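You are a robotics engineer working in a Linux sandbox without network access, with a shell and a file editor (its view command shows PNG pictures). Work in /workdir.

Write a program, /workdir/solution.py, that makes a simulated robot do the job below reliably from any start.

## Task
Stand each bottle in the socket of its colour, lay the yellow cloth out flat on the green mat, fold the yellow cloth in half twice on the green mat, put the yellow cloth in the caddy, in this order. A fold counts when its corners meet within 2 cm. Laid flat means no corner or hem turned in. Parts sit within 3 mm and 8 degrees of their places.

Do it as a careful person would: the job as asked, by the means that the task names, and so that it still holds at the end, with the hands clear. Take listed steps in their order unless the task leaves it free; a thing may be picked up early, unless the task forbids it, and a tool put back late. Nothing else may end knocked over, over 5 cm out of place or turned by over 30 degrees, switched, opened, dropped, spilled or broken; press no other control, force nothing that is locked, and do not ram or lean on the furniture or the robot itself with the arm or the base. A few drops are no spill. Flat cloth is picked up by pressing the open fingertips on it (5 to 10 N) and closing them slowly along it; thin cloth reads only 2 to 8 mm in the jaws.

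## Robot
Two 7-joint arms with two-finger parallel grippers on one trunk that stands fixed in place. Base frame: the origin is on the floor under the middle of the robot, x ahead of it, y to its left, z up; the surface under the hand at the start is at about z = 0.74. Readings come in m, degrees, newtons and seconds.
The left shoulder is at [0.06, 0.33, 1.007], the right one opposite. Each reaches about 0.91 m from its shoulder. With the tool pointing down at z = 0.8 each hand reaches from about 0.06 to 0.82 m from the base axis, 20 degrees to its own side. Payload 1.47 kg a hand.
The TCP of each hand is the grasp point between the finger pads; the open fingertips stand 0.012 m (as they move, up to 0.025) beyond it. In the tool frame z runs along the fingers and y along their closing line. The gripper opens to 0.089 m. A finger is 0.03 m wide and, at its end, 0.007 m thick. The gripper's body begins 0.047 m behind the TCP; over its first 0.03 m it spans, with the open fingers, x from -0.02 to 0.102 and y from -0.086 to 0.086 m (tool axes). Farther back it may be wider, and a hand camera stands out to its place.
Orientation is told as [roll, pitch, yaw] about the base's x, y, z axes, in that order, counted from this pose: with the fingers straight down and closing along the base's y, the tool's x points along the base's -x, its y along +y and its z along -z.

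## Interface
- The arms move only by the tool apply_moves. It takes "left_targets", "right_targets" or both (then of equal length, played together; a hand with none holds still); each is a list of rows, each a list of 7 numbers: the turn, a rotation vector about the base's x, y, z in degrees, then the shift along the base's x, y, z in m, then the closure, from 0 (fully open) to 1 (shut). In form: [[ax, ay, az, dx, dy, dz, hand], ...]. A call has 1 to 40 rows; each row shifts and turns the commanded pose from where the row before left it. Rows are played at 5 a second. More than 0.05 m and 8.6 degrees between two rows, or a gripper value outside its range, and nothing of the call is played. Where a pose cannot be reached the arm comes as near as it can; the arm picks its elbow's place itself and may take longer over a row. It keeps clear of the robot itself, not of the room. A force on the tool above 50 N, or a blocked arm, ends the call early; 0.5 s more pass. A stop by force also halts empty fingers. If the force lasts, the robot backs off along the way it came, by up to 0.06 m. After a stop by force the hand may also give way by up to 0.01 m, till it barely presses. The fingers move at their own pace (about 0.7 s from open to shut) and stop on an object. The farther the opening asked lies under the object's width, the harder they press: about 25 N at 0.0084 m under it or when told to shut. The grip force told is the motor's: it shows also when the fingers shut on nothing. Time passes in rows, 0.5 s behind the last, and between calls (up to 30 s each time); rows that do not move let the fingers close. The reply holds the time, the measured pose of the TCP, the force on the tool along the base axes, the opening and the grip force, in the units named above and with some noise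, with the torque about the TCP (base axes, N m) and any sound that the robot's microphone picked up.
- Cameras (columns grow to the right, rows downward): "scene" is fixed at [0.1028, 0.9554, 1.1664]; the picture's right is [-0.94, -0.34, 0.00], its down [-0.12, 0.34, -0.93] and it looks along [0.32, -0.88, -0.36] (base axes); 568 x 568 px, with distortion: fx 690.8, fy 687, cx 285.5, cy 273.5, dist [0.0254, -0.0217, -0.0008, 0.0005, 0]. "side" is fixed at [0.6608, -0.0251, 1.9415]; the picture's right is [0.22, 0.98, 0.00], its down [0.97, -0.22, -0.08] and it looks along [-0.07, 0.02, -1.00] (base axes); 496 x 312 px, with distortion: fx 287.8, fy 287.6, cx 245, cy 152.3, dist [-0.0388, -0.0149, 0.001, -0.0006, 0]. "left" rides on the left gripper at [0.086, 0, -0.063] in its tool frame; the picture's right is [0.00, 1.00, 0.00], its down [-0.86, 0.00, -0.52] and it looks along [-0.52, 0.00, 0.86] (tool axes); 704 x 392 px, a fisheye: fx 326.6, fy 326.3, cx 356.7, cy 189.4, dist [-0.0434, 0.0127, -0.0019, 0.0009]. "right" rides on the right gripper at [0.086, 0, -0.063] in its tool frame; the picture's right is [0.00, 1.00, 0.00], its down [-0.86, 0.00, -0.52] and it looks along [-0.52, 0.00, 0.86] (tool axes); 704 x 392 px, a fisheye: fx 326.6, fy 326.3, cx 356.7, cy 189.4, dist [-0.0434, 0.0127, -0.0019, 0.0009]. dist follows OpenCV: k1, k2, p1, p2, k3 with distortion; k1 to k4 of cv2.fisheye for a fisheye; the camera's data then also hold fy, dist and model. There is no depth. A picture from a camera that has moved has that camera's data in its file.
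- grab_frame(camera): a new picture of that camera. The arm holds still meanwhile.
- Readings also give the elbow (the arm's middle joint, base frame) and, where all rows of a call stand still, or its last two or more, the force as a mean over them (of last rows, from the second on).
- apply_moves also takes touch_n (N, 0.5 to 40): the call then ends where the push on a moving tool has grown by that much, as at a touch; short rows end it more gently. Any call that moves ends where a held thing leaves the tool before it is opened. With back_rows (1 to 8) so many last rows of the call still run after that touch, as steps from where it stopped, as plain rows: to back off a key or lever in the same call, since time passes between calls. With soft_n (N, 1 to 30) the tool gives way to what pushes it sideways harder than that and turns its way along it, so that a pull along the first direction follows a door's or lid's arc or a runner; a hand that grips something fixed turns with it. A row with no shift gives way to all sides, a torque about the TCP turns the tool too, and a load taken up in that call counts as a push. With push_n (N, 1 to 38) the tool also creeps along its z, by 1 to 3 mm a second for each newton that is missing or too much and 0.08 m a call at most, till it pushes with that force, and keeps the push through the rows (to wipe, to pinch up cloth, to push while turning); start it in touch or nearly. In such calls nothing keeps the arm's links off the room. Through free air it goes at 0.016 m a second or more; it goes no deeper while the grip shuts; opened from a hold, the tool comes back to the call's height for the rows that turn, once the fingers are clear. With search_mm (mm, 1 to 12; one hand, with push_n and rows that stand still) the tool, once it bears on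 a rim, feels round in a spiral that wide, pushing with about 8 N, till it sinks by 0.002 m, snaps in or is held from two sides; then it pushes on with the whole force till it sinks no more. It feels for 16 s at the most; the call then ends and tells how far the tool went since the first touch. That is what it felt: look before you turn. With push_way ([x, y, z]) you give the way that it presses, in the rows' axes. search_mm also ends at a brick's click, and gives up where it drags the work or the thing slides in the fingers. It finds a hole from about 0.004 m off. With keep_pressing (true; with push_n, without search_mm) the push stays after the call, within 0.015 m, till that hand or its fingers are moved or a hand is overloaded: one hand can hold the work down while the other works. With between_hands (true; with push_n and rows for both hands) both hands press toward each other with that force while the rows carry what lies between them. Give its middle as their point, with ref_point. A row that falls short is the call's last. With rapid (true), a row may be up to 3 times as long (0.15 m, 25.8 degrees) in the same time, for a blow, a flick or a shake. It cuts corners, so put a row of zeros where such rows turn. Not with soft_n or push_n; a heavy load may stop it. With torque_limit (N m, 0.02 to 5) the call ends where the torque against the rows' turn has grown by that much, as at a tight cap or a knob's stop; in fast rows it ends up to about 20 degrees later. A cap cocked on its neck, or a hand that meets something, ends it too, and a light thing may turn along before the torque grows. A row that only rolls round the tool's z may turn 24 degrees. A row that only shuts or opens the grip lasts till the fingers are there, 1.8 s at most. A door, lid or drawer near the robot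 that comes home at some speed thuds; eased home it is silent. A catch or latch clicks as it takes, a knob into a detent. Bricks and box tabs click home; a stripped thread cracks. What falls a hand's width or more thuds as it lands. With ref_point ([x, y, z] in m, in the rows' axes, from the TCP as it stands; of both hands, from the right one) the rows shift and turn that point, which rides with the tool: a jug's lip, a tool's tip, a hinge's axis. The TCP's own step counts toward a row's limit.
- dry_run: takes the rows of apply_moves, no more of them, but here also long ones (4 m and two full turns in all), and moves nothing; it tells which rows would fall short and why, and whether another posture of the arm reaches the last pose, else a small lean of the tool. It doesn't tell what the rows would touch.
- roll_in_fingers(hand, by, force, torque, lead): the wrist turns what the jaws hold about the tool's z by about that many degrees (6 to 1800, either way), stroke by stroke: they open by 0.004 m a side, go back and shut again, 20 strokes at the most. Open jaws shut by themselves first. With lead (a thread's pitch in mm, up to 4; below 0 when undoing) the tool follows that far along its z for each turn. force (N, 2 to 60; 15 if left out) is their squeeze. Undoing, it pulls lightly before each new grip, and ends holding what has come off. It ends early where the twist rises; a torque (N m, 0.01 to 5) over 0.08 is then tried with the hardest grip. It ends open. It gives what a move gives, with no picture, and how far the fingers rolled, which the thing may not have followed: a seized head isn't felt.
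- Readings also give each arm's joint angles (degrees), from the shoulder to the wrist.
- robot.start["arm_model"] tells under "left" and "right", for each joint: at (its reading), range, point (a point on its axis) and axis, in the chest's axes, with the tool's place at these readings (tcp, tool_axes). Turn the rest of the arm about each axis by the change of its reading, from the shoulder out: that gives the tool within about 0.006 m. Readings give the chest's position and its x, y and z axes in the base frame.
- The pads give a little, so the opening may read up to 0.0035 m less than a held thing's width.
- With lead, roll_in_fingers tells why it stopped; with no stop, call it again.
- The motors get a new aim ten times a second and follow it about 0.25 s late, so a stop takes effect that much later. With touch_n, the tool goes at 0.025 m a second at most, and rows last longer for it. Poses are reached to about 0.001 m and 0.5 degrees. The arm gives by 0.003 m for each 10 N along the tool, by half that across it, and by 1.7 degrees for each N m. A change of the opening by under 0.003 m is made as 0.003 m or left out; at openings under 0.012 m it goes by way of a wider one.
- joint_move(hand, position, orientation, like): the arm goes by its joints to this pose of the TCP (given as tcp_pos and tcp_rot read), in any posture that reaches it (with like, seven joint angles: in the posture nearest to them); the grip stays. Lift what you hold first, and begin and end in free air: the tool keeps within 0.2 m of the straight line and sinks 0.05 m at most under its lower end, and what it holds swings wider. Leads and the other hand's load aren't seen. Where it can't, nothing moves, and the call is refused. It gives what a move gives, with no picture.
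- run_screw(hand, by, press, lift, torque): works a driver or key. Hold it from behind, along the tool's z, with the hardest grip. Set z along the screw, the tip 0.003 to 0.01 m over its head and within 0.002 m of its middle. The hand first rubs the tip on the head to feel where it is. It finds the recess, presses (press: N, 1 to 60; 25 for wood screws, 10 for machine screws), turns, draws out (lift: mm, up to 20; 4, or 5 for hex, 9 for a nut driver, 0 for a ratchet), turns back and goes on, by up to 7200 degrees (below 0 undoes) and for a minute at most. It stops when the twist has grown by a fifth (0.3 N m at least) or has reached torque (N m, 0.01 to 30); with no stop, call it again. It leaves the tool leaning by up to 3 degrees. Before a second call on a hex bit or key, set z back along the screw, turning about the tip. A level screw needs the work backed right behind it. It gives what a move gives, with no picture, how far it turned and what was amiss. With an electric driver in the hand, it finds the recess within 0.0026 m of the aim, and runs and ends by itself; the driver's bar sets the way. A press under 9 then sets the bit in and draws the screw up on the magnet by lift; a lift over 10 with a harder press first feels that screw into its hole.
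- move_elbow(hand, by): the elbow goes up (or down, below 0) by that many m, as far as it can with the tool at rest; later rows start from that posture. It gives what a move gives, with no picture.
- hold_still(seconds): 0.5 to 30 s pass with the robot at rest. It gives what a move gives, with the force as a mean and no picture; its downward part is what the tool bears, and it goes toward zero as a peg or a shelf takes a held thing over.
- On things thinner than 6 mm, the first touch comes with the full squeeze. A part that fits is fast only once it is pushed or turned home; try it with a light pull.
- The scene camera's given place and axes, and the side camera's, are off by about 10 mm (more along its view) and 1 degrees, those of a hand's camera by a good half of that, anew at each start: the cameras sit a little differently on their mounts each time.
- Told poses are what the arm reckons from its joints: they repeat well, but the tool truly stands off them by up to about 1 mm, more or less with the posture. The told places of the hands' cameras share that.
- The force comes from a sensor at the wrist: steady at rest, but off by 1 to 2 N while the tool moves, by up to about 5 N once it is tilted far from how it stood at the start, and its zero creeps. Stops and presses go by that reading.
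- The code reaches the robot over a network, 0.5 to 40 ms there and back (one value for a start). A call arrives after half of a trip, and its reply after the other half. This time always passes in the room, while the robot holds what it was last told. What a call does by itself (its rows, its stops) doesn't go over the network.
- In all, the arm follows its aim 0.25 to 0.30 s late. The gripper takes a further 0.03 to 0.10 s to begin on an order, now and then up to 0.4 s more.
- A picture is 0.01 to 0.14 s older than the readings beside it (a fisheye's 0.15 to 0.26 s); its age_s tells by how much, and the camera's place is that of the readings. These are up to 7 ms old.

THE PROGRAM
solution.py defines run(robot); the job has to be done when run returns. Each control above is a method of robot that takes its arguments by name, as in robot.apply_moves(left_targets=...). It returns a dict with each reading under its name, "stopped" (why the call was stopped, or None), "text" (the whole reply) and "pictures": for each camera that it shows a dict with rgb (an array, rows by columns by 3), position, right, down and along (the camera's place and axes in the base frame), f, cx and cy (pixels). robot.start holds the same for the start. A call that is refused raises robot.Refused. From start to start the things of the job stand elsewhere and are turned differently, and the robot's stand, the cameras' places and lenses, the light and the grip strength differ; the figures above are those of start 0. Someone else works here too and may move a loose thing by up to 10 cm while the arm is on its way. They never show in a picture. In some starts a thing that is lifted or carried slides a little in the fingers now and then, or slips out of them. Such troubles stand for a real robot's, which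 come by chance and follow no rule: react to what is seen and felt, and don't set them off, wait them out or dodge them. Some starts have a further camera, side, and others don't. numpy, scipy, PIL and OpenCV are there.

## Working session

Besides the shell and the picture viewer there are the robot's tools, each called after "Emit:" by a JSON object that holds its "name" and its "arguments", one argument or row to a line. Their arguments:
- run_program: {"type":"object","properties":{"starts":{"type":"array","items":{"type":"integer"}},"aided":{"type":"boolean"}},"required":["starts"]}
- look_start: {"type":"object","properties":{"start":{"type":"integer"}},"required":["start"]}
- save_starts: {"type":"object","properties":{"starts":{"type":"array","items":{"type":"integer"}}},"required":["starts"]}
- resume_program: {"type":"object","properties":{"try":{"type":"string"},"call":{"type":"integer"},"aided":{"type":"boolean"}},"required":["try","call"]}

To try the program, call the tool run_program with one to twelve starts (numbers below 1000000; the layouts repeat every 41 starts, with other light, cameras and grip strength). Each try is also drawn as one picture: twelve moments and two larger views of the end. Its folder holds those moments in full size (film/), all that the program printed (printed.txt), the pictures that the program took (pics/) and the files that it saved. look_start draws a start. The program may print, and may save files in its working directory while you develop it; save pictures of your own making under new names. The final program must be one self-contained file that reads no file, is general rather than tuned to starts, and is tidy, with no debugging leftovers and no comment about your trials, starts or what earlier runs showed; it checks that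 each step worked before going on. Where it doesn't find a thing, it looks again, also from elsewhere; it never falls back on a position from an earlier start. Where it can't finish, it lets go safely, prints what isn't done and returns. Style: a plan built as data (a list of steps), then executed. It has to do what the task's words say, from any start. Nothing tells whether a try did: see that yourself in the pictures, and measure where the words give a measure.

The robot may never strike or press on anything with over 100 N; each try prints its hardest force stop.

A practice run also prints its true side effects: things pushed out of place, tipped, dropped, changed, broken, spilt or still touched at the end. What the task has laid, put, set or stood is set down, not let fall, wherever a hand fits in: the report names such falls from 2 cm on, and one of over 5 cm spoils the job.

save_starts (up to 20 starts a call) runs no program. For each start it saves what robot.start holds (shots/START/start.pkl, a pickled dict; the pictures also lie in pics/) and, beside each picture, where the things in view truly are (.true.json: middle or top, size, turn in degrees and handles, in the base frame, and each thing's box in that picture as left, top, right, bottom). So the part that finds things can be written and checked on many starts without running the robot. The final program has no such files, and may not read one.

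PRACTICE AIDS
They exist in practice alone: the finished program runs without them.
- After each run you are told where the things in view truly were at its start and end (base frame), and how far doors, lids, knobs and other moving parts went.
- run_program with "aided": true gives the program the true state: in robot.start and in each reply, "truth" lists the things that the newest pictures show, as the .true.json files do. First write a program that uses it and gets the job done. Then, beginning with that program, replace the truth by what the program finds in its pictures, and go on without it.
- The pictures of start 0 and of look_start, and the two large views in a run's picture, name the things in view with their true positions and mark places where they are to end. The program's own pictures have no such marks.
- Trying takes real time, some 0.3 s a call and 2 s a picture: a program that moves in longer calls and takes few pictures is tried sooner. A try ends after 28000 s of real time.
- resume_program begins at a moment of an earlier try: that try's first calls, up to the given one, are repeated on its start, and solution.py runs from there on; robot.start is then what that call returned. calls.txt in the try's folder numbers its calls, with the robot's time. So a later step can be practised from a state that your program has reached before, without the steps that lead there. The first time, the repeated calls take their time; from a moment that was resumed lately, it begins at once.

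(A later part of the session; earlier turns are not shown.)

```bash
cd /workdir/dev; cat src/60_fold.py src/70_plan.py
```

```text
# ---------------------------------------------------------------- folding the cloth

# The ways of the fingertips that pull two hanging halves over the front edge onto the mat: x from it, height, lean.
FIRST_LAY = ((-0.05, 0.16, 0), (-0.05, 0.06, 0), (0.01, 0.04, 20), (0.07, 0.025, 35), (0.195, 0.016, 40))
FLAPS = (0.034, 0.037, 0.032)               # how much of the strip's end stands up between the fingers, try by try
FOLD_PINCH = 0.05                           # the opening that rucks up the folded edge
INSET = 0.015                               # from the strip's sides to the fingers' middles
STRIP_AXIS = -18.0                          # so turned, the strip's corners are within both hands' reach
PRESSING = dict(push_n=7.5, push_way=[0, 0, -1])


def midline(cloth):
    """The middles of the right and the left side of the cloth's box."""
    box = cloth.box()
    middles = (box + np.roll(box, 1, axis=0)) / 2
    right = np.argmin(middles[:, 1])
    return middles[right], middles[right - 2]


def leave_fold(job, hands, gap, back):
    """Opens with the lower finger staying where it is, and draws the fingers out from the fold."""
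    arms, ways = job.arms, {}
    job.folded = True
    for hand in hands:
        pose = arms.pose(hand)
        rising = pose.axes[:, 1] * np.sign(pose.axes[2, 1])
        ways[hand] = pose.shifted(rising * gap / 2, gap=gap)
    arms.play({h: [[0, 0, 0, *(p.tip - arms.pose(h).tip) / 2, gap]] * 2 for h, p in ways.items()})
    arms.go({h: [reachable(h, p.shifted(vec(*-back * unit(p.lean), rise))) for rise in (0.005, 0.08)]
             for h, p in ways.items()}, step=0.03)


def fold_first(job):
    """Lifts the cloth by both ends of its midline and pulls the two halves onto the mat together."""
    arms, near, points = job.arms, job.mat[0][0], obstacles(job)
    right, left = midline(job.cloth)
    way = unit(left - right)
    pinch(job, {"left": pinch_pose("left", left - 0.025 * way, bearing(way), 0.05, points),
                "right": pinch_pose("right", right + 0.025 * way, bearing(way) - 180, 0.05, points)})
    span = norm(arms.pose("left").tip[:2] - arms.pose("right").tip[:2]) - 0.002
    yaws = {h: 90.0 * SIDE[h] for h in HANDS}
    carry(job, [between_hands(yaws, *(left + right) / 2, span, 0.16)], step=0.025)
    job.aim = vec(near + 0.12, lane(job))
    carry(job, [between_hands(yaws, near + x, lane(job), span, height, lean=lean) for x, height, lean in FIRST_LAY], step=0.025)
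    leave_fold(job, HANDS, 0.024, 0.035)


class Strip:
    """The once folded cloth, and the hands' poses along its two sides."""

    def __init__(self, box):
        sides = box - np.roll(box, 1, axis=0)
        self.axis = (bearing(max(sides, key=norm)) + 60) % 180 - 60
        self.way, self.middle, self.box = heading(self.axis), box.mean(axis=0), box
        self.side = across(self.way)
        near_left, near_right, far_right, far_left = np.roll(box, -np.argmax(box @ (self.side - self.way)), axis=0)
        self.near, self.far = {"left": near_left, "right": near_right}, {"left": far_left, "right": far_right}

    def length(self, hand):
        return norm(self.far[hand] - self.near[hand])

    def pose(self, hand, along, height=0.0, inward=0.0, roll=2.0):
        """The shut hand that far along its side, its fingers leaning inward by roll."""
        toward_middle = -SIDE[hand] * self.side
        xy = self.near[hand] + along * unit(self.far[hand] - self.near[hand]) + (INSET + inward) * toward_middle
        return Pose(at(xy, height), self.axis + 270 * SIDE[hand], roll * toward_middle, 0.0)

    def gathering(self, hand, along, gap, pitch, **changes):
        """The hand's way from that opening to shut, with its far finger staying that far along its side."""
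        shut = self.pose(hand, along, **changes)
        return [shut.shifted(np.append(-g / 2 * self.way, 0), gap=g, lean=shut.lean + pitch * self.way) for g in closing(gap)]

    def room(self, job):
        """By how much it is on the mat, clear of other things and within reach; at its far end the hands may lean."""
        near = {hand: self.gathering(hand, FLAPS[0], FOLD_PINCH, 0)[0] for hand in HANDS}
        far = self.pose("right", self.length("right") - FLAPS[0])
        beyond = abs(turned(job.cloth.jersey - self.middle, -self.axis)) - (CLOTH / 2, CLOTH / 4)
        return min(*(slack(hand, pose) - 0.002 for hand, pose in near.items()), (slack("right", far) + 0.09) / 2,
                   *(clearance(reachable("right", pose), bottle_points(job.bottles)) - 0.012 for pose in (near["right"], far)),
                   (self.box - job.mat[0]).min() - 0.002, (job.mat[1] - self.box).min() - 0.002,
                   beyond.max(axis=1).min(initial=1) - 0.008)


def best_strip(job):
    """Where the strip would have the most room, lying lengthwise."""
    box = vec(job.mat[0][0], job.mat[1][1]) + turned(CLOTH / 4 * vec((-2, 1), (-2, -1), (2, -1), (2, 1)), STRIP_AXIS)
    strips = (Strip(box + (x, -y)) for x in np.arange(0.18, 0.24, 0.005) for y in np.arange(0.14, 0.23, 0.01))
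    return max(strips, key=lambda strip: strip.room(job))


def turn_strip(job):
    """Presses the open hand on the folded strip and turns it lengthwise, with its open side to the left."""
    strip, goal = Strip(job.cloth.box()), best_strip(job)
    swing, job.aim = 1.3 * (strip.axis - STRIP_AXIS), goal.middle
    start = Pose(at(strip.middle), 180 + swing / 2, gap=OPEN)
    end = Pose(at(goal.middle + 0.007 * unit(goal.middle - strip.middle)), 180 - swing / 2, gap=OPEN)
    job.rest("right")
    press(job, {"left": start}, 4, [{"left": end}])
    job.arms.follow({"left": [start, *between(start, end, rows_needed(start, end, 0.006, 4.5))]}, push_n=4, push_way=[0, 0, -1])


def lies_lengthwise(job):
    strip = Strip(job.cloth.box())
    return folded_once(job) and abs(strip.axis - STRIP_AXIS) < 8 and strip.room(job) > min(best_strip(job).room(job) - 0.012, 0)


def closing(gap):
    return (*np.arange(gap, 0.011, -0.004), 0.0)


def grip_strip(job, strip, flap):
    """Takes both near corners by their faces: one hand pins a corner, the other peels the end up, and the first one shuts."""
    arms = job.arms
    pins = {hand: strip.gathering(hand, flap, flap + 0.016, 1.6) for hand in HANDS}
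    ruck = strip.gathering("right", FOLD_PINCH + 0.004, FOLD_PINCH, 0.0, inward=-0.002, roll=0.0)
    peels = {"right": [{"right": strip.pose("right", flap + ahead, height, inward, 18)}
                       for ahead, height, inward in ((0.02, 0.03, 0.006), (0.045, 0.06, 0.028))],
             "left": [{"left": strip.pose("left", flap + ahead, height, inward, 300 * height)}
                      for ahead, height, inward in ((0.0, 0.03, 0.005), (0.035, 0.055, 0.028))]}

    def put_back(hand, path):
        carry(job, [peels[hand][0], {hand: path[-1].shifted(0.004 * UP)}], step=0.012)
        arms.follow({hand: path[::-1]}, **PRESSING)

    press(job, {"left": pins["left"][0], "right": ruck[0]}, 7.5, fold_stations(strip, flap))
    arms.follow({"right": ruck}, **PRESSING)
    carry(job, peels["right"], step=0.012, rest=1)
    arms.follow({"left": pins["left"]}, **PRESSING)
    put_back("right", ruck)
    arms.go({"right": [ruck[0].shifted(0.02 * UP), pins["right"][0].shifted(0.02 * UP)]})
    touch_down(job, {"right": pins["right"][0]}, 7.5)
    carry(job, peels["left"], step=0.012, rest=2)
    if yellow_share(arms.look("left"), strip.near["left"] + 0.01 * (strip.way - strip.side), 0.012) < 0.3:
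        arms.follow({"right": pins["right"]}, **PRESSING)
    if not arms.holds("right"):
        put_back("left", pins["left"])
        raise Trouble("the fingers did not get both layers")


def fold_stations(strip, flap):
    """The hands' way over the strip's middle to its far end; a little short and to the right, to be evened out."""
    stations = []
    for angle in (140, 115, 90, 60, 35, 15, 0):
        swing = heading(angle) * (0.48 + 0.5 / abs(heading(angle)).sum() if angle else 1)
        stations.append({h: strip.pose(h, strip.length(h) / 2 + swing[0] * (strip.length(h) / 2 - flap),
                                       0.007 + swing[1] * (strip.length(h) / 2 - flap), 0.003 * SIDE[h]) for h in HANDS})
    return stations


def fold_second(job):
    """Takes the strip by its near corners and lays them on the far ones."""
    arms, strip, flap = job.arms, Strip(job.cloth.box()), FLAPS[job.pinches % len(FLAPS)]
    job.pinches, job.evened = job.pinches + 1, False
    grip_strip(job, strip, flap)
    job.aim = strip.middle + CLOTH / 4 * strip.way
    carry(job, fold_stations(strip, flap), step=0.015)
    gap = flap + 0.014
    arms.play({h: [[0, 0, 0, *(gap / 8 * strip.way), 0.001, gap]] * 4 for h in HANDS})
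    arms.go({h: reachable(h, arms.pose(h).shifted(0.06 * UP)) for h in HANDS}, step=0.015)


def even_out(job):
    """On both sides of the loose corner, one finger pins the edge that stands out, and the other slides the upper layers up to it."""
    arms, box, job.evened = job.arms, job.cloth.box(), True
    k = np.argmax(box @ (1, 1))
    ways = sorted((unit(box[k] - box[k - 1]), unit(box[k] - box[k - 3])), key=lambda way: -way[0])
    job.rest("right")
    for out, aside in (ways, ways[::-1]):
        spot = box[k] - 0.025 * aside
        edge = max((job.cloth.outline - spot)[abs((job.cloth.outline - spot) @ aside) < 0.01] @ out)
        shut = Pose(at(spot + (edge - 0.008) * out, 0.003), bearing(out) % 180 + 90, -3 * out)
        path = [shut.shifted(np.append(-gap / 2 * out, 0), gap=gap) for gap in np.linspace(0.031, 0.013, 5)]
        press(job, {"left": path[0]}, 5)
        arms.follow({"left": path}, rest=1, push_n=5, push_way=[0, 0, -1])
        arms.go({"left": arms.pose("left").shifted(0.04 * UP)}, step=0.01)


def folded_once(job):
    return on_mat(job) and job.cloth.fits(CLOTH / 2, CLOTH, 0.012, np.array([0.012, 0.012, 0.018, 0.018]), 0.012)


def folded_twice(job):
    return job.evened and on_mat(job) and job.cloth.fits(CLOTH / 2, CLOTH / 2, 0.012, 0.018, 0.014)


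def quartered(job):
    """Whether the cloth is folded twice, or near enough to be evened out."""
    return folded_twice(job) if job.evened else job.cloth.fits(CLOTH / 2, CLOTH / 2, 0.02, 0.03, 0.025)


# ---------------------------------------------------------------- into the caddy

# The way that lays the hanging cloth along the tray's diagonal: how far from its middle to the free corner, height, lean.
TRAY_LAY = ((-0.115, 0.26, 0), (-0.115, 0.19, 0), (-0.075, 0.16, 5), (0.015, 0.07, 20), (0.082, 0.022, 25))
BITE = 0.05                                 # the opening that gathers the corners


def pinch_layers(job, paths, thinnest, thickest, onward):
    """Closes the hands along the cloth. Smooths the ruck out again unless the left hand's is as thick as all layers."""
    arms = job.arms
    press(job, {h: path[0] for h, path in paths.items()}, 7.5, onward)
    arms.follow(paths, **PRESSING)
    if not (thinnest < arms.gap("left") < thickest and all(arms.holds(h) for h in paths)):
        arms.follow({h: path[::-1] + [replace(path[0], gap=path[0].gap + 0.004 * k) for k in range(1, 5)]
                     for h, path in paths.items()}, **PRESSING)
        raise Trouble("the fingers did not get all layers")


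def stow(job):
    """Takes the cloth by its four corners, and lays it down in the tray from the bottles toward the free corner."""
    job.look_at_caddy("left")
    box, way = job.cloth.box(), turned(unit(sum(FREE_WALLS)), job.caddy[2])
    k = np.argmax(box @ (-1, 1))
    out = unit(box[k] - box[k - 2])
    inner = box[k] + out * (((job.cloth.outline - box[k]) @ out).max() + 0.007 - BITE)
    path = [Pose(at(inner + gap / 2 * out, 0.0035), bearing(out) % 360 + 90, -out * min(0.4 / max(gap, 0.001), 20), gap)
            for gap in closing(BITE)]
    yaw = min(wrap(bearing(way) + vec(90, 270), 180), key=lambda yaw: abs(yaw - 180))
    entry, *stations = [{"left": Pose(at(job.caddy[:2] + along * way, height), yaw, -lean * way)}
                        for along, height, lean in ((0.06, 0.27, 0), *TRAY_LAY)]
    lifted = [{"left": Pose(at(inner - back * out, height), path[0].yaw)} for back, height in ((0.01, 0.05), (0.11, 0.2), (0.13, 0.27))]
    job.rest("right")
    pinch_layers(job, {"left": path}, 0.0028, 0.02, [*lifted, entry, *stations])
    carry(job, [*lifted, entry], step=0.02)
    job.aim = job.caddy[:2]
    carry(job, stations[:1], step=0.02, rest=6)
    carry(job, stations[1:], step=0.02)
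    leave_fold(job, ["left"], 0.028, 0.03)


def stowed(job):
    inside = abs(turned(job.cloth.outline - job.caddy[:2], -job.caddy[2])) < TRAY + 0.004
    return inside.all() and job.cloth.fits(CLOTH / 2, CLOTH / 2, 0.014, 0.018, 0.018)


# ---------------------------------------------------------------- the plan

@dataclass(frozen=True)
class Step:
    name: str
    do: Callable                            # one try at it
    done: Callable                          # whether it has worked, by what was last seen
    tries: int


PLAN = (
    Step("stand each bottle in its socket", stand_bottle, bottles_stand, 20),
    Step("make room for the cloth", make_room, has_room, 5),
    Step("lay the cloth out flat", flatten, lies_flat, 20),
    Step("pull the cloth square", pull_square, lies_square, 10),
    Step("fold the cloth in half", fold_first, folded_once, 6),
    Step("turn the folded strip", turn_strip, lies_lengthwise, 10),
    Step("fold the cloth in half again", fold_second, quartered, 8),
    Step("even out the corners", even_out, folded_twice, 6),
    Step("put the caddy back in its place", put_caddy_back, caddy_is_back, 5),
    Step("put the cloth in the caddy", stow, stowed, 4),
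)


def let_go_safely(job, failures):
    """Sets down what the hands hold and takes them up."""
    arms = job.arms
    last = next((h for h in HANDS if arms.holds(h)), "left")
    for hand in (OTHER[last], last):
        pose = arms.pose(hand)
        with suppress(*failures):
            if hand == last and arms.holds(hand):
                if arms.gap(hand) > 0.018:
                    arms.go({hand: replace(pose, tip=at(pose.tip, RIM))}, step=0.005, touch_n=4)
                elif pose.tip[2] > TABLE + 0.04:
                    job.rest(OTHER[hand])
                    drape(job, hand)
        with suppress(*failures):
            if arms.asked_gap[hand] == 0:
                arms.set_gap([hand], min(arms.gap(hand) + 0.02, OPEN), rest=1)
            job.rise(hand)


def look_over(job, failures):
    """Looks for what is not known, and at the cloth once the bottles stand. Tells whether all was found."""
    for _ in range(4):
        try:
            if len(job.bottles) < len(BOTTLES):
                survey(job)
            if bottles_stand(job):
                job.look_at_cloth()
            return True
        except failures as trouble:
            print(f"Looking again: {trouble}")
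            let_go_safely(job, failures)
    return False


def next_step(job, index):
    """Goes on past the steps that have worked, or back to one whose result is gone."""
    if not bottles_stand(job):
        return 0
    while index < len(PLAN) and PLAN[index].done(job):
        index += 1
    while 0 < index < len(PLAN) and not PLAN[index - 1].done(job):
        index -= 1
    return index


def run(robot):
    job, failures = Job(robot), (Trouble, robot.Refused)
    index, tries = 0, Counter()
    while look_over(job, failures):
        index = next_step(job, index)
        if index == len(PLAN) or tries[index] == PLAN[index].tries:
            break
        tries[index] += 1
        try:
            PLAN[index].do(job)
        except failures as trouble:
            print(f"Trouble at '{PLAN[index].name}': {trouble}")
            let_go_safely(job, failures)
    for step in PLAN[index:]:
        print(f"Not done: {step.name}")
```

```bash
cd /workdir/dev; cat src/20_caddy.py src/25_cloth.py src/30_job.py
```

```text
# ---------------------------------------------------------------- seeing the caddy and the bottles

FLOOR = 0.004                               # the caddy's floor, above the table
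RIM = 0.031                                 # the top of the sockets and of the tray's wall
TRAY = vec(0.105, 0.116)                    # half the tray's inside; the caddy's axes start at its middle
CADDY_BOX = (vec(-0.109, -0.192), vec(0.181, 0.120))


@dataclass(frozen=True)
class Bottle:
    name: str
    hue: float
    radius: float
    height: float                           # of its cap's top
    nozzle: float
    socket: tuple                           # in the caddy's axes

    @property
    def shoulder(self):
        return self.height - 0.0225

    @property
    def top(self):
        return self.height + self.nozzle

    @property
    def profile(self):
        """Circles (height, radius) that make up its shape."""
        return np.array([*((z, self.radius) for z in np.linspace(0.001, self.shoulder, 16)),
                         (self.shoulder + 0.0055, 0.87 * self.radius),
                         *((self.height - z, 0.011) for z in (0.0115, 0.008, 0.004, 0.0))])


BOTTLES = (
    Bottle("red", 4, 0.021, 0.097, 0.017, (-0.0497, -0.154)),
    Bottle("purple", 276, 0.018, 0.101, 0.0, (0.0503, -0.154)),
    Bottle("white", None, 0.0155, 0.093, 0.017, (0.1453, -0.1534)),
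    Bottle("blue", 219, 0.0225, 0.118, 0.0, (0.145, 0.0846)),
    Bottle("orange", 24, 0.020, 0.108, 0.0, (0.1452, -0.0694)),
    Bottle("green", 132, 0.0155, 0.093, 0.017, (0.1452, 0.0086)),
)
SOCKET_PLAY, SOCKET_WALL = 0.0017, 0.0033


def in_caddy(caddy, local):
    """Base-frame places of points given in the axes of the caddy (x, y, yaw)."""
    return caddy[:2] + turned(local, caddy[2])


def caddy_corners(caddy):
    (x0, y0), (x1, y1) = CADDY_BOX
    return in_caddy(caddy, np.array([(x0, y0), (x1, y0), (x1, y1), (x0, y1)]))


def circles(base, axis, profile, count=40):
    """Points on circles round an axis, and their outward directions."""
    first = unit(np.cross(axis, vec(0.3, 1, 0.01)))
    around = heading(np.arange(count) * 360.0 / count) @ np.array([first, np.cross(axis, first)])
    points = base + profile[:, :1, None] * axis + profile[:, 1:, None] * around
    return points.reshape(-1, 3), np.tile(around, (len(profile), 1))


def depth_in_discs(view, points, base, axis, profile):
    """How far inside each circle the line of sight to each point passes."""
    rays = points - view.place
    reach = ((base - view.place) @ axis + profile[:, 0]) / (rays @ axis)[:, None]
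    crossings = view.place + reach[..., None] * rays[:, None]
    return profile[:, 1] - norm(crossings - base - profile[:, :1] * axis)


def outline(view, base, profile, axis=UP):
    """Points on the outline of a turned shape as the view sees it, and their outward directions."""
    points, outward = circles(base, axis, profile)
    free = depth_in_discs(view, points, base, axis, profile).max(axis=1) < 0.0001
    return points[free], outward[free]


def socket_outline(view, base, bottle):
    """The outline of a socket and of the floor seen through it."""
    inner = bottle.radius + SOCKET_PLAY
    points, outward = outline(view, base, np.array([(z, inner + SOCKET_WALL) for z in np.linspace(0, RIM - FLOOR, 6)]))
    bore = np.array([(0, inner), (RIM - FLOOR, inner)])
    edge, away = circles(base, UP, bore)
    open_ = depth_in_discs(view, edge, base, UP, bore).min(axis=1) > -0.0001
    return np.vstack([points, edge[open_]]), np.vstack([outward, -away[open_]])


def measure_edges(view, hue, points, outward, reach):
    """Finds where the colour ends near each point. Gives which were found, their pixels and normals."""
    pixels = view.project(points)
    tangent = np.cross(outward, UP)
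    normals = unit(across(view.project(points + 0.001 * tangent) - pixels))
    normals *= np.sign(((view.project(points + 0.001 * outward) - pixels) * normals).sum(axis=1))[:, None]
    steps = np.arange(-reach - 2, reach + 2.1, 0.5)
    line = pixels[:, None] + steps[:, None] * normals[:, None]
    rgb = sample(view.rgb, line)
    if hue is None:
        strength = rgb.min(axis=2)
    else:
        tint = cv2.cvtColor(np.float32([[[hue, 1, 1]]]), cv2.COLOR_HSV2RGB)[0, 0]
        strength = rgb @ unit(tint - tint.mean())
    drop = strength[:, :-4] - strength[:, 4:]
    own = sample(view.colour(hue), line)
    best = np.argmax(drop * np.exp(-0.5 * (steps[2:-2] / reach) ** 2), axis=1).clip(2, drop.shape[1] - 3)
    rows = np.arange(len(best))
    before, middle, after = (drop[rows, best + k] for k in (-1, 0, 1))
    bend = np.maximum(2 * middle - before - after, 1e-6)
    offset = steps[best + 2] + 0.5 * np.clip(0.5 * (after - before) / bend, -1, 1)
    found = (middle > 10) & (own[rows, best - 1] > 0.4) & (own[rows, best + 6] < 0.5) & view.inside(pixels)
    return found, pixels + offset[:, None] * normals, normals


def spot_caddy(views):
    """The rough pose of the caddy, by its six rings, or None."""
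    grid = Grid((0.15, -0.5), (1.0, 0.6), 0.003)
    pixels = [v.project(at(grid.xy, RIM)) for v in views]
    maps = []
    for bottle in BOTTLES:
        r = bottle.radius + SOCKET_PLAY
        scores = []
        for view, px in zip(views, pixels):
            own = sample(view.colour(bottle.hue), px)
            scores.append(grid.ring_mean(own, r - 0.002, r + 0.004) - 0.5 * grid.ring_mean(own, 0, 0.5 * r)
                          - grid.ring_mean(own, r + 0.012, r + 0.020))
        maps.append(ndimage.gaussian_filter(ndimage.maximum_filter(np.max(scores, axis=0).clip(0), 5), 1.5))
    best = (0.0, None)
    for yaw in range(0, 360, 3):
        total = sum(np.roll(m, np.round(-turned(b.socket, yaw) / grid.cell).astype(int), (0, 1))
                    for m, b in zip(maps, BOTTLES))
        xy, score = grid.peak(total)
        if score > best[0]:
            best = (score, vec(*xy, yaw))
    return best[1]


def fit_caddy(views, caddy, mounts=(), reaches=(9, 4, 2.5)):
    """Refines the caddy's pose, and these camera mounts with it. Gives the pose and the count of edges that agree."""
    def unpack(x):
        for k, mount in enumerate(mounts):
            mount[:] = x[4 + 6 * k:10 + 6 * k]
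        return x[:3]

    def misfit(x):
        pose = unpack(x)
        parts = [((view.project(at(in_caddy(pose, local[:, :2]), local[:, 2:])) - pixels) * normals).sum(axis=1) + x[3]
                 for view, local, pixels, normals in edges]
        return np.concatenate([*parts, (x - start)[:4] / vec(0.02, 0.02, 5, 1), x[4:] / spread])

    spread = np.tile([0.009] * 3 + [0.005] * 3, len(mounts))
    x = start = np.concatenate([caddy, [0.0], *mounts])
    for reach in reaches:
        edges = []
        for view in views:
            rows = []
            for bottle in BOTTLES:
                points, outward = socket_outline(view, at(in_caddy(x[:3], bottle.socket), FLOOR), bottle)
                found, pixels, normals = measure_edges(view, bottle.hue, points, outward, reach)
                local = np.column_stack([turned(points[:, :2] - x[:2], -x[2]), points[:, 2] - TABLE])
                rows.append(np.hstack([local, pixels, normals])[found])
            edges.append((view, *np.split(np.vstack(rows), [3, 5], axis=1)))
        fit = least_squares(misfit, x, loss="cauchy", f_scale=reach / 4, x_scale="jac")
        x = fit.x
        unpack(x)
    return x[:3], int((abs(fit.fun[:-len(x)]) < 1).sum())


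def fit_place(views, hue, shape, xy, reaches=(9, 4, 2.5)):
    """Refines the place of a thing whose outline shape(view, xy) gives. Also gives the share that agrees."""
    def misfit(x):
        parts = [((view.project(points + vec(*x[:2], 0)) - pixels) * normals).sum(axis=1) + x[2]
                 for view, points, pixels, normals in edges]
        return np.concatenate([*parts, x / vec(0.01, 0.01, 0.1)])

    for reach in reaches:
        edges, expected = [], 0
        for view in views:
            points, outward = shape(view, xy)
            found, pixels, normals = measure_edges(view, hue, points, outward, reach)
            edges.append((view, points[found], pixels[found], normals[found]))
            expected += view.inside(pixels).sum()
        fit = least_squares(misfit, np.zeros(3), loss="cauchy", f_scale=reach / 4, x_scale="jac")
        xy = xy + fit.x[:2]
    return xy, (abs(fit.fun[:-3]) < 1.5).sum() / max(expected, 12)


def fit_bottle(views, bottle, xy):
    """The place of a standing bottle, by the part of it above the label."""
    def shape(view, xy):
        points, outward = outline(view, at(xy, FLOOR), bottle.profile)
        upper = points[:, 2] > TABLE + FLOOR + bottle.shoulder - (0.035 if bottle.hue is None else 0.008)
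        return points[upper], outward[upper]

    return fit_place(views, bottle.hue, shape, xy)


def find_bottles(views, near, within):
    """The places of the standing bottles that these views show within that distance of a point."""
    grid = Grid(np.asarray(near) - within, np.asarray(near) + within, 0.003)
    taken = [np.zeros(v.hue.shape, np.uint8) for v in views]
    places = {}
    for bottle in sorted(BOTTLES, key=lambda b: b.hue is None):
        score, r = 0, bottle.radius
        for view, mask in zip(views, taken):
            own = view.colour(bottle.hue) * (mask == 0 if bottle.hue is None else 1)
            shoulder = sample(own, view.project(at(grid.xy, FLOOR + bottle.shoulder + 0.004)))
            cap = sample(own, view.project(at(grid.xy, FLOOR + bottle.height)))
            score = score + (grid.ring_mean(shoulder, 0, 0.85 * r) * grid.ring_mean(cap, 0, 0.009)
                             - grid.ring_mean(shoulder, r + 0.004, r + 0.011)).clip(0)
        tries = []
        for _ in range(3):
            xy, value = grid.peak(score)
            if value > 0.15:
                tries.append(fit_bottle(views, bottle, xy))
            score = score * (norm(grid.xy - xy) > 0.015)
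        xy, share = max(tries, key=lambda t: t[1], default=(None, 0))
        if share > 0.35:
            places[bottle] = xy
            for view, mask in zip(views, taken):
                shape = view.project(circles(at(xy, FLOOR), UP, bottle.profile + (0, 0.002))[0])
                cv2.fillConvexPoly(mask, cv2.convexHull(np.int32(shape)), 1)
    return {b: places[b] for b in BOTTLES if b in places}


# ---------------------------------------------------------------- seeing the mat and the cloth

CLOTH = 0.31                                # the length of the cloth's hems
MAT = vec(0.54, 0.75)


def largest(mask):
    labels, count = ndimage.label(mask)
    return labels == 1 + np.argmax(np.bincount(labels.ravel(), minlength=2)[1:]) if count else mask


def find_mat(views):
    """The mat's near right and far left corners, by its near and left edges, or None."""
    grid = Grid((0.1, -0.5), (1.0, 0.7), 0.003)
    seen = np.zeros(grid.shape, bool)
    for view in views:
        red, yellow = view.tones()
        pixels = view.project(at(grid.xy))
        seen |= (sample(np.hypot(red, yellow) < 0.09, pixels) > 0.5) & view.inside(pixels)
    xy = grid.xy[largest(ndimage.binary_opening(seen, iterations=3))]
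    if len(xy) * grid.cell ** 2 < 0.08:
        return None
    near_right = vec(np.percentile(xy[:, 0], 0.5) - 0.002, np.percentile(xy[:, 1], 99.5) + 0.002 - MAT[1])
    return near_right, near_right + MAT


def yellow_share(view, xy, radius):
    """How much of the mat round xy shows yellow."""
    spots = xy + radius * np.linspace(0.2, 1, 5)[:, None, None] * heading(np.arange(0, 360, 30))
    return float((sample(view.tones()[1], view.project(at(spots))) > 0.4).mean())


def fit_line(points):
    """A point on the best line through these points, its direction from first to last, and the largest miss."""
    middle = points.mean(axis=0)
    way = np.linalg.svd(points - middle, full_matrices=False)[2][0]
    way = way * np.sign(way @ (points[-1] - points[0]) or 1)
    return middle, way, float(abs((points - middle) @ across(way)).max())


def crossing(first, second):
    (a, u, _), (b, v, _) = first, second
    return a + u * ((b - a) @ across(v)) / (u @ across(v) or 1e-9)


@dataclass
class Corner:
    """A point of the cloth's outline that may be one of its own corners."""
    place: np.ndarray
    inward: np.ndarray
    angle: float
    index: int                              # along the outline
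    promise: float


class Cloth:
    """The cloth's footprint: the spots that the nearest view shows yellow, where the others roughly agree.
    jersey holds spots of the red one that lies on the mat too."""
    STEP = 0.002

    def __init__(self, views, mat, height=0.002):
        self.grid = grid = Grid((0.1, -0.35), (0.95, 0.8), 0.0015)
        on_mat = ((grid.xy > mat[0] + 0.008) & (grid.xy < mat[1] - 0.008)).all(axis=-1)
        nearest, mask, agreed = np.full(grid.shape, 9.0), np.zeros(grid.shape, bool), np.ones(grid.shape, bool)
        jersey = np.zeros(grid.shape, bool)
        for view in views:
            pixels = view.project(at(grid.xy, height))
            red, yellow, light = (sample(image, pixels) for image in (*view.tones(), view.val))
            own = (yellow > 0.40) | ndimage.binary_erosion(on_mat & (red > 0.18) & (yellow > 0.08))
            own &= (red > 0.02) & (red < 0.34 + 0.17 * yellow) & (light > 0.1)
            distance = np.where(view.clear(pixels), norm(grid.xy - view.place[:2]), 9.0)
            mask = np.where(distance < nearest, own, mask)
            jersey = np.where(distance < nearest, on_mat & (red > 0.75) & (yellow < 0.5), jersey)
            agreed &= ndimage.binary_dilation(own | (distance > 0.5), iterations=4)
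            nearest = np.minimum(nearest, distance)
        unseen = nearest > 1
        self.jersey = grid.xy[::5, ::5][largest(ndimage.binary_opening(jersey, iterations=2))[::5, ::5]]
        self.mask = ndimage.binary_fill_holes(largest(ndimage.binary_opening(mask & agreed)))
        self.area = self.mask.sum() * grid.cell ** 2
        self.found = self.area > 0.06 * CLOTH ** 2
        if self.found:
            self.whole = not (ndimage.binary_dilation(self.mask, iterations=2) & unseen).any()
            self.middle = grid.xy[self.mask].mean(axis=0)
            self.outline = self.trace()
            back, ahead = (unit(np.roll(self.outline, k, axis=0) - self.outline) for k in (10, -10))
            self.angles = np.degrees(np.arctan2((across(ahead) * back).sum(axis=1), (ahead * back).sum(axis=1))) % 360

    def trace(self):
        """The outline in even steps, counterclockwise."""
        contour = max(cv2.findContours(np.uint8(self.mask), cv2.RETR_EXTERNAL, cv2.CHAIN_APPROX_NONE)[0], key=len)
        points = self.grid.low + self.grid.cell * contour[:, 0, ::-1]
        points = points if cv2.contourArea(np.float32(points), True) > 0 else points[::-1]
        points = ndimage.gaussian_filter1d(points, 0.8, axis=0, mode="wrap")
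        points = np.vstack([points, points[:1]])
        run = np.append(0, np.cumsum(norm(np.diff(points, axis=0))))
        steps = np.arange(0, run[-1] - self.STEP / 2, self.STEP)
        return np.column_stack([np.interp(steps, run, points[:, k]) for k in (0, 1)])

    def stretch(self, index, start, end):
        """The outline between two distances from one of its points."""
        count = round(abs(end - start) / self.STEP) + 1
        return self.outline[(index + np.round(np.linspace(start, end, count) / self.STEP).astype(int)) % len(self.outline)]

    def covers(self, xy):
        return self.grid.read(self.mask, xy) > 0.5

    def corners(self):
        """The outline's sharp, outward turns, counterclockwise."""
        angle, found = self.angles, []
        for index in np.flatnonzero((angle == ndimage.minimum_filter1d(angle, 21, mode="wrap")) & (angle < 140)):
            sides = [fit_line(self.stretch(index, 0.006 * sign, 0.04 * sign)) for sign in (1, -1)]
            opening = (bearing(sides[1][1]) - bearing(sides[0][1])) % 360
            blunt = norm(crossing(*sides) - self.outline[index]) * np.sin(np.radians(min(opening, 90) / 2))
            doubt = (max(opening - 95, 0) / 20 + max(80 - opening, 0) / 60 + min(blunt / 0.004, 2)
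                     + min(max(side[2] for side in sides) / 0.004, 1))
            found.append(Corner(self.outline[index], heading(bearing(sides[0][1]) + opening / 2), opening, index, 3 - doubt))
        return found

    def hem_promise(self, first, second):
        """How much the outline from one corner on to another looks like one hem."""
        angles = np.roll(self.angles, -first.index)[:(second.index - first.index) % len(self.angles)]
        length, span = len(angles) * self.STEP, norm(second.place - first.place)
        kinks = (abs(angles[10:-10] - 175) - 15).clip(0).sum() / 10
        return 8 * min(span, CLOTH) - 30 * max(span - CLOTH - 0.015, 0) - 15 * max(length - CLOTH - 0.02, 0) - kinks / 30

    def box(self):
        """The corners, counterclockwise, of the four straight sides that fit the outline."""
        corners = cv2.boxPoints(cv2.minAreaRect(np.float32(self.outline * 1000))).astype(float) / 1000
        corners = corners if cv2.contourArea(np.float32(corners), True) > 0 else corners[::-1]
        for reach in (0.03, 0.012):
            lines = []
            for a, b in zip(corners, np.roll(corners, -1, axis=0)):
                along, aside = (self.outline - a) @ unit(b - a), (self.outline - a) @ across(unit(b - a))
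                near = np.flatnonzero((abs(along / norm(b - a) - 0.5) < 0.38) & (abs(aside) < reach))
                lines.append(fit_line(self.outline[near[np.argsort(along[near])]] if len(near) > 15 else np.array([a, b])))
            corners = np.array([crossing(lines[k - 1], lines[k]) for k in range(4)])
        return corners

    def length_way(self):
        box = self.box()
        return unit(max(box - np.roll(box, 1, axis=0), key=norm))

    def flaw(self):
        """How far the outline is off its box at the worst."""
        box = self.box()
        rim = np.vstack([np.linspace(a, b, 100, endpoint=False) for a, b in zip(box, np.roll(box, -1, axis=0))])
        apart = norm(rim[:, None] - self.outline)
        return max(apart.min(axis=0).max(), apart.min(axis=1).max())

    def corner_flaws(self):
        """The corners of its box, each with how far the cloth stays off it."""
        return [(corner, norm(self.outline - corner).min()) for corner in self.box()]

    def sides(self):
        """The lengths of its box's sides, the shortest first."""
        box = self.box()
        return np.sort(norm(box - np.roll(box, 1, axis=0)))

    def fits(self, width, length, under, over, flaw):
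        """Whether it is a rectangle of that size, within these bounds."""
        beyond = self.sides() - (width, width, length, length)
        return self.whole and ((-under < beyond) & (beyond < over)).all() and self.flaw() < flaw


# ---------------------------------------------------------------- the job

OWN_SIDE = {"left": (0.0, 0.6), "right": (-0.3, 0.15)}     # the y's at which a hand clears the resting one
OUTLOOKS = ((0.0, 0.0), (-0.06, -0.06), (0.05, 0.05))       # where to look from next, when a look has not done


def above(hand, pose, height=HOVER):
    return reachable(hand, replace(pose, tip=at(pose.tip, height)))


class Job:
    """What is known of the table, and the hands that work on it."""

    def __init__(self, robot):
        self.arms = Arms(robot)
        self.mat = None
        self.caddy = None
        self.home = None                    # where the caddy stood before it was slid aside
        self.bottles = {}
        self.cloth = None
        self.aim = None                     # where the cloth is to be looked for
        self.surveys = 0
        self.spreads = []                   # the cloth's area before each spreading
        self.laid_by = []                   # where the hands let go of it after the last one
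        self.touch_ups = 0                  # how often it has been smoothed since
        self.pulls = 0                      # how often it has been pulled square since
        self.folded = False                 # whether it has been laid down folded
        self.pinches = 0                    # how often the strip has been pinched for the second fold
        self.evened = False                 # whether the corners have been evened out since

    def rest_pose(self, hand):
        tip = vec(0.36, 0.46, 0.98) if hand == "left" else vec(0.27, -0.32, 1.0)
        return Pose(tip, 180.0 * SIDE[hand], vec(0, 0), OPEN)

    def rise(self, *hands, height=0.2):
        poses = {h: self.arms.pose(h) for h in hands}
        low = {h: above(h, p, height) for h, p in poses.items() if p.tip[2] < TABLE + height - 0.005}
        if low:
            self.arms.travel(low)

    def rest(self, hand):
        if norm(self.arms.pose(hand).tip - self.rest_pose(hand).tip) > 0.02:
            self.rise(hand)
            self.arms.travel({hand: self.rest_pose(hand)})

    def look_from(self, hand, xy, height=0.2, yaw=180.0):
        self.rest(OTHER[hand])
        self.rise(hand)
        pose = self.arms.viewpoint(hand, xy, height, yaw * SIDE[hand])
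        pose.tip[1] = np.clip(pose.tip[1], *OWN_SIDE[hand])
        self.arms.travel({hand: reachable(hand, pose)}, rest=2)
        return self.arms.look(hand)

    def look_with_both(self, xy, apart, gap):
        self.rise(*HANDS)
        self.arms.travel({h: self.arms.viewpoint(h, xy + vec(0, SIDE[h] * apart / 2), 0.32, 180.0 * SIDE[h], gap=gap)
                          for h in HANDS}, rest=2)
        return [self.arms.look(h) for h in HANDS]

    def look_at_caddy(self, hand):
        """Looks where the caddy is by now and which bottles stand in their sockets."""
        self.bottles = {}
        views = [self.look_from(hand, in_caddy(self.caddy, (0.04, -0.04)), yaw=yaw) for yaw in (150, 220)]
        caddy, edges = fit_caddy(views, self.caddy)
        if edges < 120:
            raise Trouble("the caddy is not where it was")
        places = {bottle: fit_bottle(views, bottle, in_caddy(caddy, bottle.socket)) for bottle in BOTTLES}
        self.caddy, self.bottles = caddy, {bottle: xy for bottle, (xy, share) in places.items() if share > 0.35}

    def look_at_cloth(self):
        """Looks at the cloth from both hands, again and from elsewhere until all of it shows."""
        xy, self.cloth = self.mat[0] + (0.2, MAT[1] - 0.2) if self.aim is None else self.aim, None
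        for aside in (*OUTLOOKS, (0.0, -0.25), (0.0, 0.0)):
            cloth = Cloth(self.look_with_both(np.clip(xy + aside, (0.34, -0.05), (0.6, 0.4)), 0.34, 0.014), self.mat)
            if cloth.found:
                self.cloth = cloth
                self.aim = xy = cloth.middle
                if cloth.whole:
                    break
        if not self.cloth:
            raise Trouble("the cloth is not to be seen")


def survey(job):
    """Finds the mat, the caddy and the bottles, and sets the hands' cameras right by the caddy's rings."""
    aside = vec(*OUTLOOKS[job.surveys % len(OUTLOOKS)])
    job.surveys += 1
    job.bottles, job.arms.gains = {}, {}
    views = job.look_with_both(vec(0.52, 0.05) + aside, 0.4, OPEN)
    guesses = [caddy for caddy in (job.caddy, spot_caddy(views)) if caddy is not None]
    job.caddy = None
    if not guesses:
        raise Trouble("the caddy is not to be seen")
    caddy, _ = max((fit_caddy(views, guess) for guess in guesses), key=lambda fit: fit[1])
    middle = in_caddy(caddy, (0.04, -0.04)) + aside / 2
    for hand in HANDS[::-1]:
        for yaw, outward in ((250, 0.06), (165, 0.0), (85, 0.0)):
            views.append(job.look_from(hand, middle + vec(0, outward * SIDE[hand]), yaw=yaw))
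    caddy, edges = fit_caddy(views, caddy, list(job.arms.mount.values()))
    job.mat = find_mat(views[:2])
    if edges < 600 or job.mat is None:
        job.arms.mount = {hand: np.zeros(6) for hand in HANDS}
        raise Trouble("the caddy or the mat is not to be seen")
    job.caddy = caddy
    job.bottles = find_bottles(views[2:], caddy[:2], 0.3)
    if len(job.bottles) < len(BOTTLES):
        raise Trouble("a bottle is not to be seen")
```

```bash
cd /workdir/dev; cat src/40_bottles.py src/45_room.py
```

```text
# ---------------------------------------------------------------- the bottles

LOW_CARRY, HIGH_CARRY = 0.035, 0.135        # lifts that clear the caddy's rim, and the other bottles


def bottle_points(places, without=None):
    """Points all over these bottles."""
    shapes = [circles(at(xy, FLOOR), UP, np.vstack([b.profile[1::2], (b.top, 0.002)]), 12)[0]
              for b, xy in places.items() if b != without]
    return np.vstack([np.zeros((0, 3)), *shapes])


@dataclass
class Hold:
    """A hand round an upright bottle at xy, leaning about its closing line."""
    bottle: Bottle
    xy: np.ndarray
    yaw: float
    lean: float

    def pose(self, lift=0.0, shut=False):
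        pose = Pose(vec(0, 0, 0), self.yaw, self.lean * heading(self.yaw), 0.0 if shut else 2 * self.bottle.radius + 0.016)
        return replace(pose, tip=at(self.xy, max(FLOOR + self.bottle.top - 0.040, 0.068) + lift) + TIP * pose.axes[:, 2])

    def toward(self, other, t):
        return replace(self, xy=self.xy + t * (other.xy - self.xy), yaw=self.yaw + t * (other.yaw - self.yaw))


def plan_carry(job, bottle, lift):
    """The hand and its holds at the bottle and at the socket that leave the most room, or None."""
    source, target = job.bottles[bottle], in_caddy(job.caddy, bottle.socket)
    others = bottle_points(job.bottles, bottle)
    if lift < HIGH_CARRY and any(to_segment(xy, source, target) < b.radius + bottle.radius + 0.008
                                 for b, xy in job.bottles.items() if b != bottle):
        return None
    options = []
    for hand in HANDS:
        astray = max(abs(y - np.clip(y, *OWN_SIDE[hand])) for y in (source[1], target[1]))
        for lean in (0, -12, 12, -24, 24):
            ends = []
            for xy in (source, target):
                holds = [Hold(bottle, xy, yaw * SIDE[hand], lean) for yaw in range(0, 360, 15)]
                holds = [h for h in holds if yaw_fits(hand, h.pose(), 50) and slack(hand, h.pose(lift)) > 0.004]
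                ends.append([(min(clearance(h.pose(), others), 0.012), h) for h in holds])
            options += [(min(a, b) + 0.1 * (a + b) - 2e-5 * abs(p.yaw - q.yaw) - 2e-4 * abs(lean) - 0.2 * astray
                         - 1e-5 * abs(p.yaw - easy_yaw(hand, source)), hand, p, q)
                        for a, p in ends[0] for b, q in ends[1] if min(a, b) > 0.002]
    for _, hand, grasp, seat in sorted(options, key=lambda o: -o[0])[:40]:
        way = (replace(grasp.toward(seat, t).pose(lift), gap=2 * bottle.radius) for t in np.linspace(0, 1, 10))
        if all(clearance(pose, others) > 0.004 for pose in way):
            return hand, grasp, seat, lift
    return None


def seated(job, bottle):
    return bottle in job.bottles and norm(job.bottles[bottle] - in_caddy(job.caddy, bottle.socket)) < 0.005


def grips(arms, hand, bottle):
    return abs(arms.gap(hand) - 2 * bottle.radius) < 0.004


def take_bottle(job, hand, grasp, way):
    """Looks at the bottle once more from over it and grips it. Gives the hold."""
    arms, bottle = job.arms, grasp.bottle
    job.rest(OTHER[hand])
    job.rise(hand, height=HOVER)
    arms.travel({hand: above(hand, grasp.pose())}, rest=2)
    xy, share = fit_bottle([arms.look(hand)], bottle, job.bottles.pop(bottle))
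    if share < 0.35 or norm(xy - grasp.xy) > 0.006:
        raise Trouble(f"the {bottle.name} bottle is not where it was")
    grasp = replace(grasp, xy=xy)
    arms.tuck(hand, [grasp.pose(), *way])
    arms.go({hand: above(hand, grasp.pose(), HOVER - 0.015)})
    if arms.meets(hand, grasp.pose(), 5):
        raise Trouble(f"the hand met something at the {bottle.name} bottle")
    arms.set_gap([hand], 0.0)
    if not grips(arms, hand, bottle):
        raise Trouble(f"the fingers missed the {bottle.name} bottle")
    return grasp


def leave_bottle(job, hand, hold):
    """Opens, rises and looks where the bottle stands."""
    arms, pose = job.arms, replace(job.arms.pose(hand), gap=hold.pose().gap)
    arms.set_gap([hand], pose.gap, rest=2)
    arms.go({hand: [pose.shifted(0.04 * UP), above(hand, pose, max(HOVER, pose.tip[2] - TABLE + 0.04))]}, step=0.02, rest=2)
    xy, share = fit_bottle([arms.look(hand)], hold.bottle, hold.xy)
    if share > 0.35:
        job.bottles[hold.bottle] = xy


def carry_bottle(arms, hand, grasp, seat, lift):
    """Takes the bottle over its socket, gently and feeling for it. Tells whether it got there."""
    arms.go({hand: grasp.pose(lift, True)}, step=0.012, rest=1)
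    legs = int(max(norm(seat.xy - grasp.xy) / 0.05, abs(seat.yaw - grasp.yaw) / 50)) + 1
    for leg in range(1, legs + 1):
        if not grips(arms, hand, grasp.bottle) or arms.meets(hand, grasp.toward(seat, leg / legs).pose(lift, True), 2.5):
            return False
    return grips(arms, hand, grasp.bottle)


def lower_bottle(arms, hand, hold):
    """Lowers the bottle until it bears. Tells whether that is as deep as the floor."""
    if arms.meets(hand, hold.pose(-0.003, True), 3.5, 0.004) and arms.pose(hand).tip[2] > hold.pose(0.003).tip[2]:
        arms.play({hand: [[0] * 7] * 5}, push_n=5, push_way=[0, 0, -1])
    return arms.pose(hand).tip[2] < hold.pose(0.015).tip[2]


def seat_bottle(arms, hand, seat):
    """Lowers the bottle into its socket, feeling for it if it bears on the rim. Tells whether it went in."""
    if not lower_bottle(arms, hand, seat) and grips(arms, hand, seat.bottle):
        arms.play({hand: [[0] * 7] * 3}, push_n=8, push_way=[0, 0, -1], search_mm=6)
    return arms.pose(hand).tip[2] < seat.pose(0.015).tip[2]


def stand_back(job, hand, grasp, seat):
    """Stands a bottle that has slid in the fingers on the tray's floor, at the nearest place on its way."""
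    arms, way, room = job.arms, seat.xy - grasp.xy, TRAY - grasp.bottle.radius - 0.012
    came = share = np.clip((arms.pose(hand).tcp[:2] - grasp.xy) @ way / (way @ way), 0, 1)
    while share > 0 and (abs(turned(grasp.toward(seat, share).xy - job.caddy[:2], -job.caddy[2])) > room).any():
        share = max(share - 0.02, 0)
    spot = grasp.toward(seat, share)
    if arms.holds(hand) and share < came:
        lift = max(arms.pose(hand).tip[2] - spot.pose().tip[2], 2 * LOW_CARRY + 0.008)
        arms.go({hand: [grasp.toward(seat, came).pose(lift, True), spot.pose(lift, True)]}, step=0.008)
    if arms.holds(hand):
        lower_bottle(arms, hand, spot)
    leave_bottle(job, hand, spot)


def stand_bottle(job):
    """Stands the bottle that is easiest to get at in its socket."""
    arms, waiting = job.arms, [b for b in job.bottles if not seated(job, b)]
    plans = (plan_carry(job, b, lift) for lift in (LOW_CARRY, HIGH_CARRY) for b in waiting)
    hand, grasp, seat, lift = next(filter(None, plans), (None,) * 4)
    if hand is None:
        raise Trouble("the hands can't get at any bottle")
    grasp = take_bottle(job, hand, grasp, [grasp.pose(lift), seat.pose(lift), seat.pose(), above(hand, seat.pose())])
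    if not (carry_bottle(arms, hand, grasp, seat, lift) and seat_bottle(arms, hand, seat)):
        stand_back(job, hand, grasp, seat)
        raise Trouble(f"the {seat.bottle.name} bottle slid in the fingers")
    leave_bottle(job, hand, seat)
    if bottles_stand(job):
        job.look_at_caddy(hand)


def bottles_stand(job):
    return all(seated(job, bottle) for bottle in BOTTLES)


# ---------------------------------------------------------------- making room

FREE_WALLS = (vec(-0.107, 0.0), vec(0.0, 0.118))        # the middles of the tray's walls that no socket stands at
CADDY_WEIGHT = vec(0.06, -0.05)                         # its centre of mass with the bottles in their sockets
LANE_WIDTH = CLOTH + 0.10


def wall_grips(job, way):
    """Hands and poses astride a wall of the tray, in line with the caddy's weight, the best first."""
    local = turned(way, -job.caddy[2])
    wall = max(FREE_WALLS, key=lambda w: abs(unit(w) @ local))
    normal = unit(wall)
    in_line = CADDY_WEIGHT + local * ((wall - CADDY_WEIGHT) @ normal) / (local @ normal)
    bottles, options = bottle_points(job.bottles), []
    for along in np.linspace(-0.07, 0.07, 15):
        spot = wall + along * across(normal)
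        tip = at(in_caddy(job.caddy, spot), RIM - 0.015)
        near_cloth = job.cloth.covers(tip[:2] + 0.025 * heading(np.arange(0, 360, 30))).any()
        for hand in HANDS:
            for yaw in bearing(across(normal)) + job.caddy[2] + np.arange(-720, 720, 180):
                pose = Pose(tip, yaw, gap=0.022)
                ends = (pose, pose.shifted(np.append(way, 0)))
                if yaw_fits(hand, pose, 40) and all(slack(hand, p) > 0 for p in ends) and clearance(pose, bottles) > 0.006:
                    astray = max(abs(p.tip[1] - np.clip(p.tip[1], *OWN_SIDE[hand])) for p in ends)
                    cost = norm(spot - in_line) + astray + 0.1 * near_cloth + 1e-4 * abs(yaw - easy_yaw(hand, tip))
                    options.append((cost, hand, pose))
    return [option[1:] for option in sorted(options, key=lambda o: o[0])]


def slide_caddy(job, way):
    """Takes the caddy by its wall, slides it that far and looks where it has come to."""
    arms, grips_found = job.arms, wall_grips(job, way)
    if not grips_found:
        raise Trouble("the hands can't get at the caddy's wall")
    hand, pose = grips_found[0]
    job.rest(OTHER[hand])
    job.rise(hand, height=HOVER)
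    end = pose.shifted(np.append(way, 0))
    arms.tuck(hand, [above(hand, pose), pose, end])
    arms.go({hand: [above(hand, pose), pose.shifted(0.03 * UP)]})
    if arms.meets(hand, pose, 4):
        raise Trouble("the hand met something at the caddy's wall")
    arms.set_gap([hand], 0.0)
    job.bottles = {}
    arms.go({hand: replace(end, gap=0.0)}, step=0.006, rest=1)
    arms.set_gap([hand], pose.gap)
    arms.go({hand: [end.shifted(0.04 * UP), above(hand, end)]})
    job.caddy = job.caddy + np.append(way, 0)
    job.look_at_caddy(hand)


def room_wanted(job):
    """How far to the right the caddy has to go to leave the cloth a lane."""
    ys = caddy_corners(job.caddy)[:, 1]
    return min(ys.max() - (job.mat[1][1] - LANE_WIDTH), ys.min() - job.mat[0][1] + 0.003)


def make_room(job):
    job.home = job.caddy if job.home is None else job.home
    slide_caddy(job, vec(0, -room_wanted(job)))


def has_room(job):
    return room_wanted(job) < 0.012


def put_caddy_back(job):
    slide_caddy(job, (job.home - job.caddy)[:2])


def caddy_is_back(job):
    return folded_twice(job) and (job.home is None or norm((job.home - job.caddy)[:2]) < 0.015)
```

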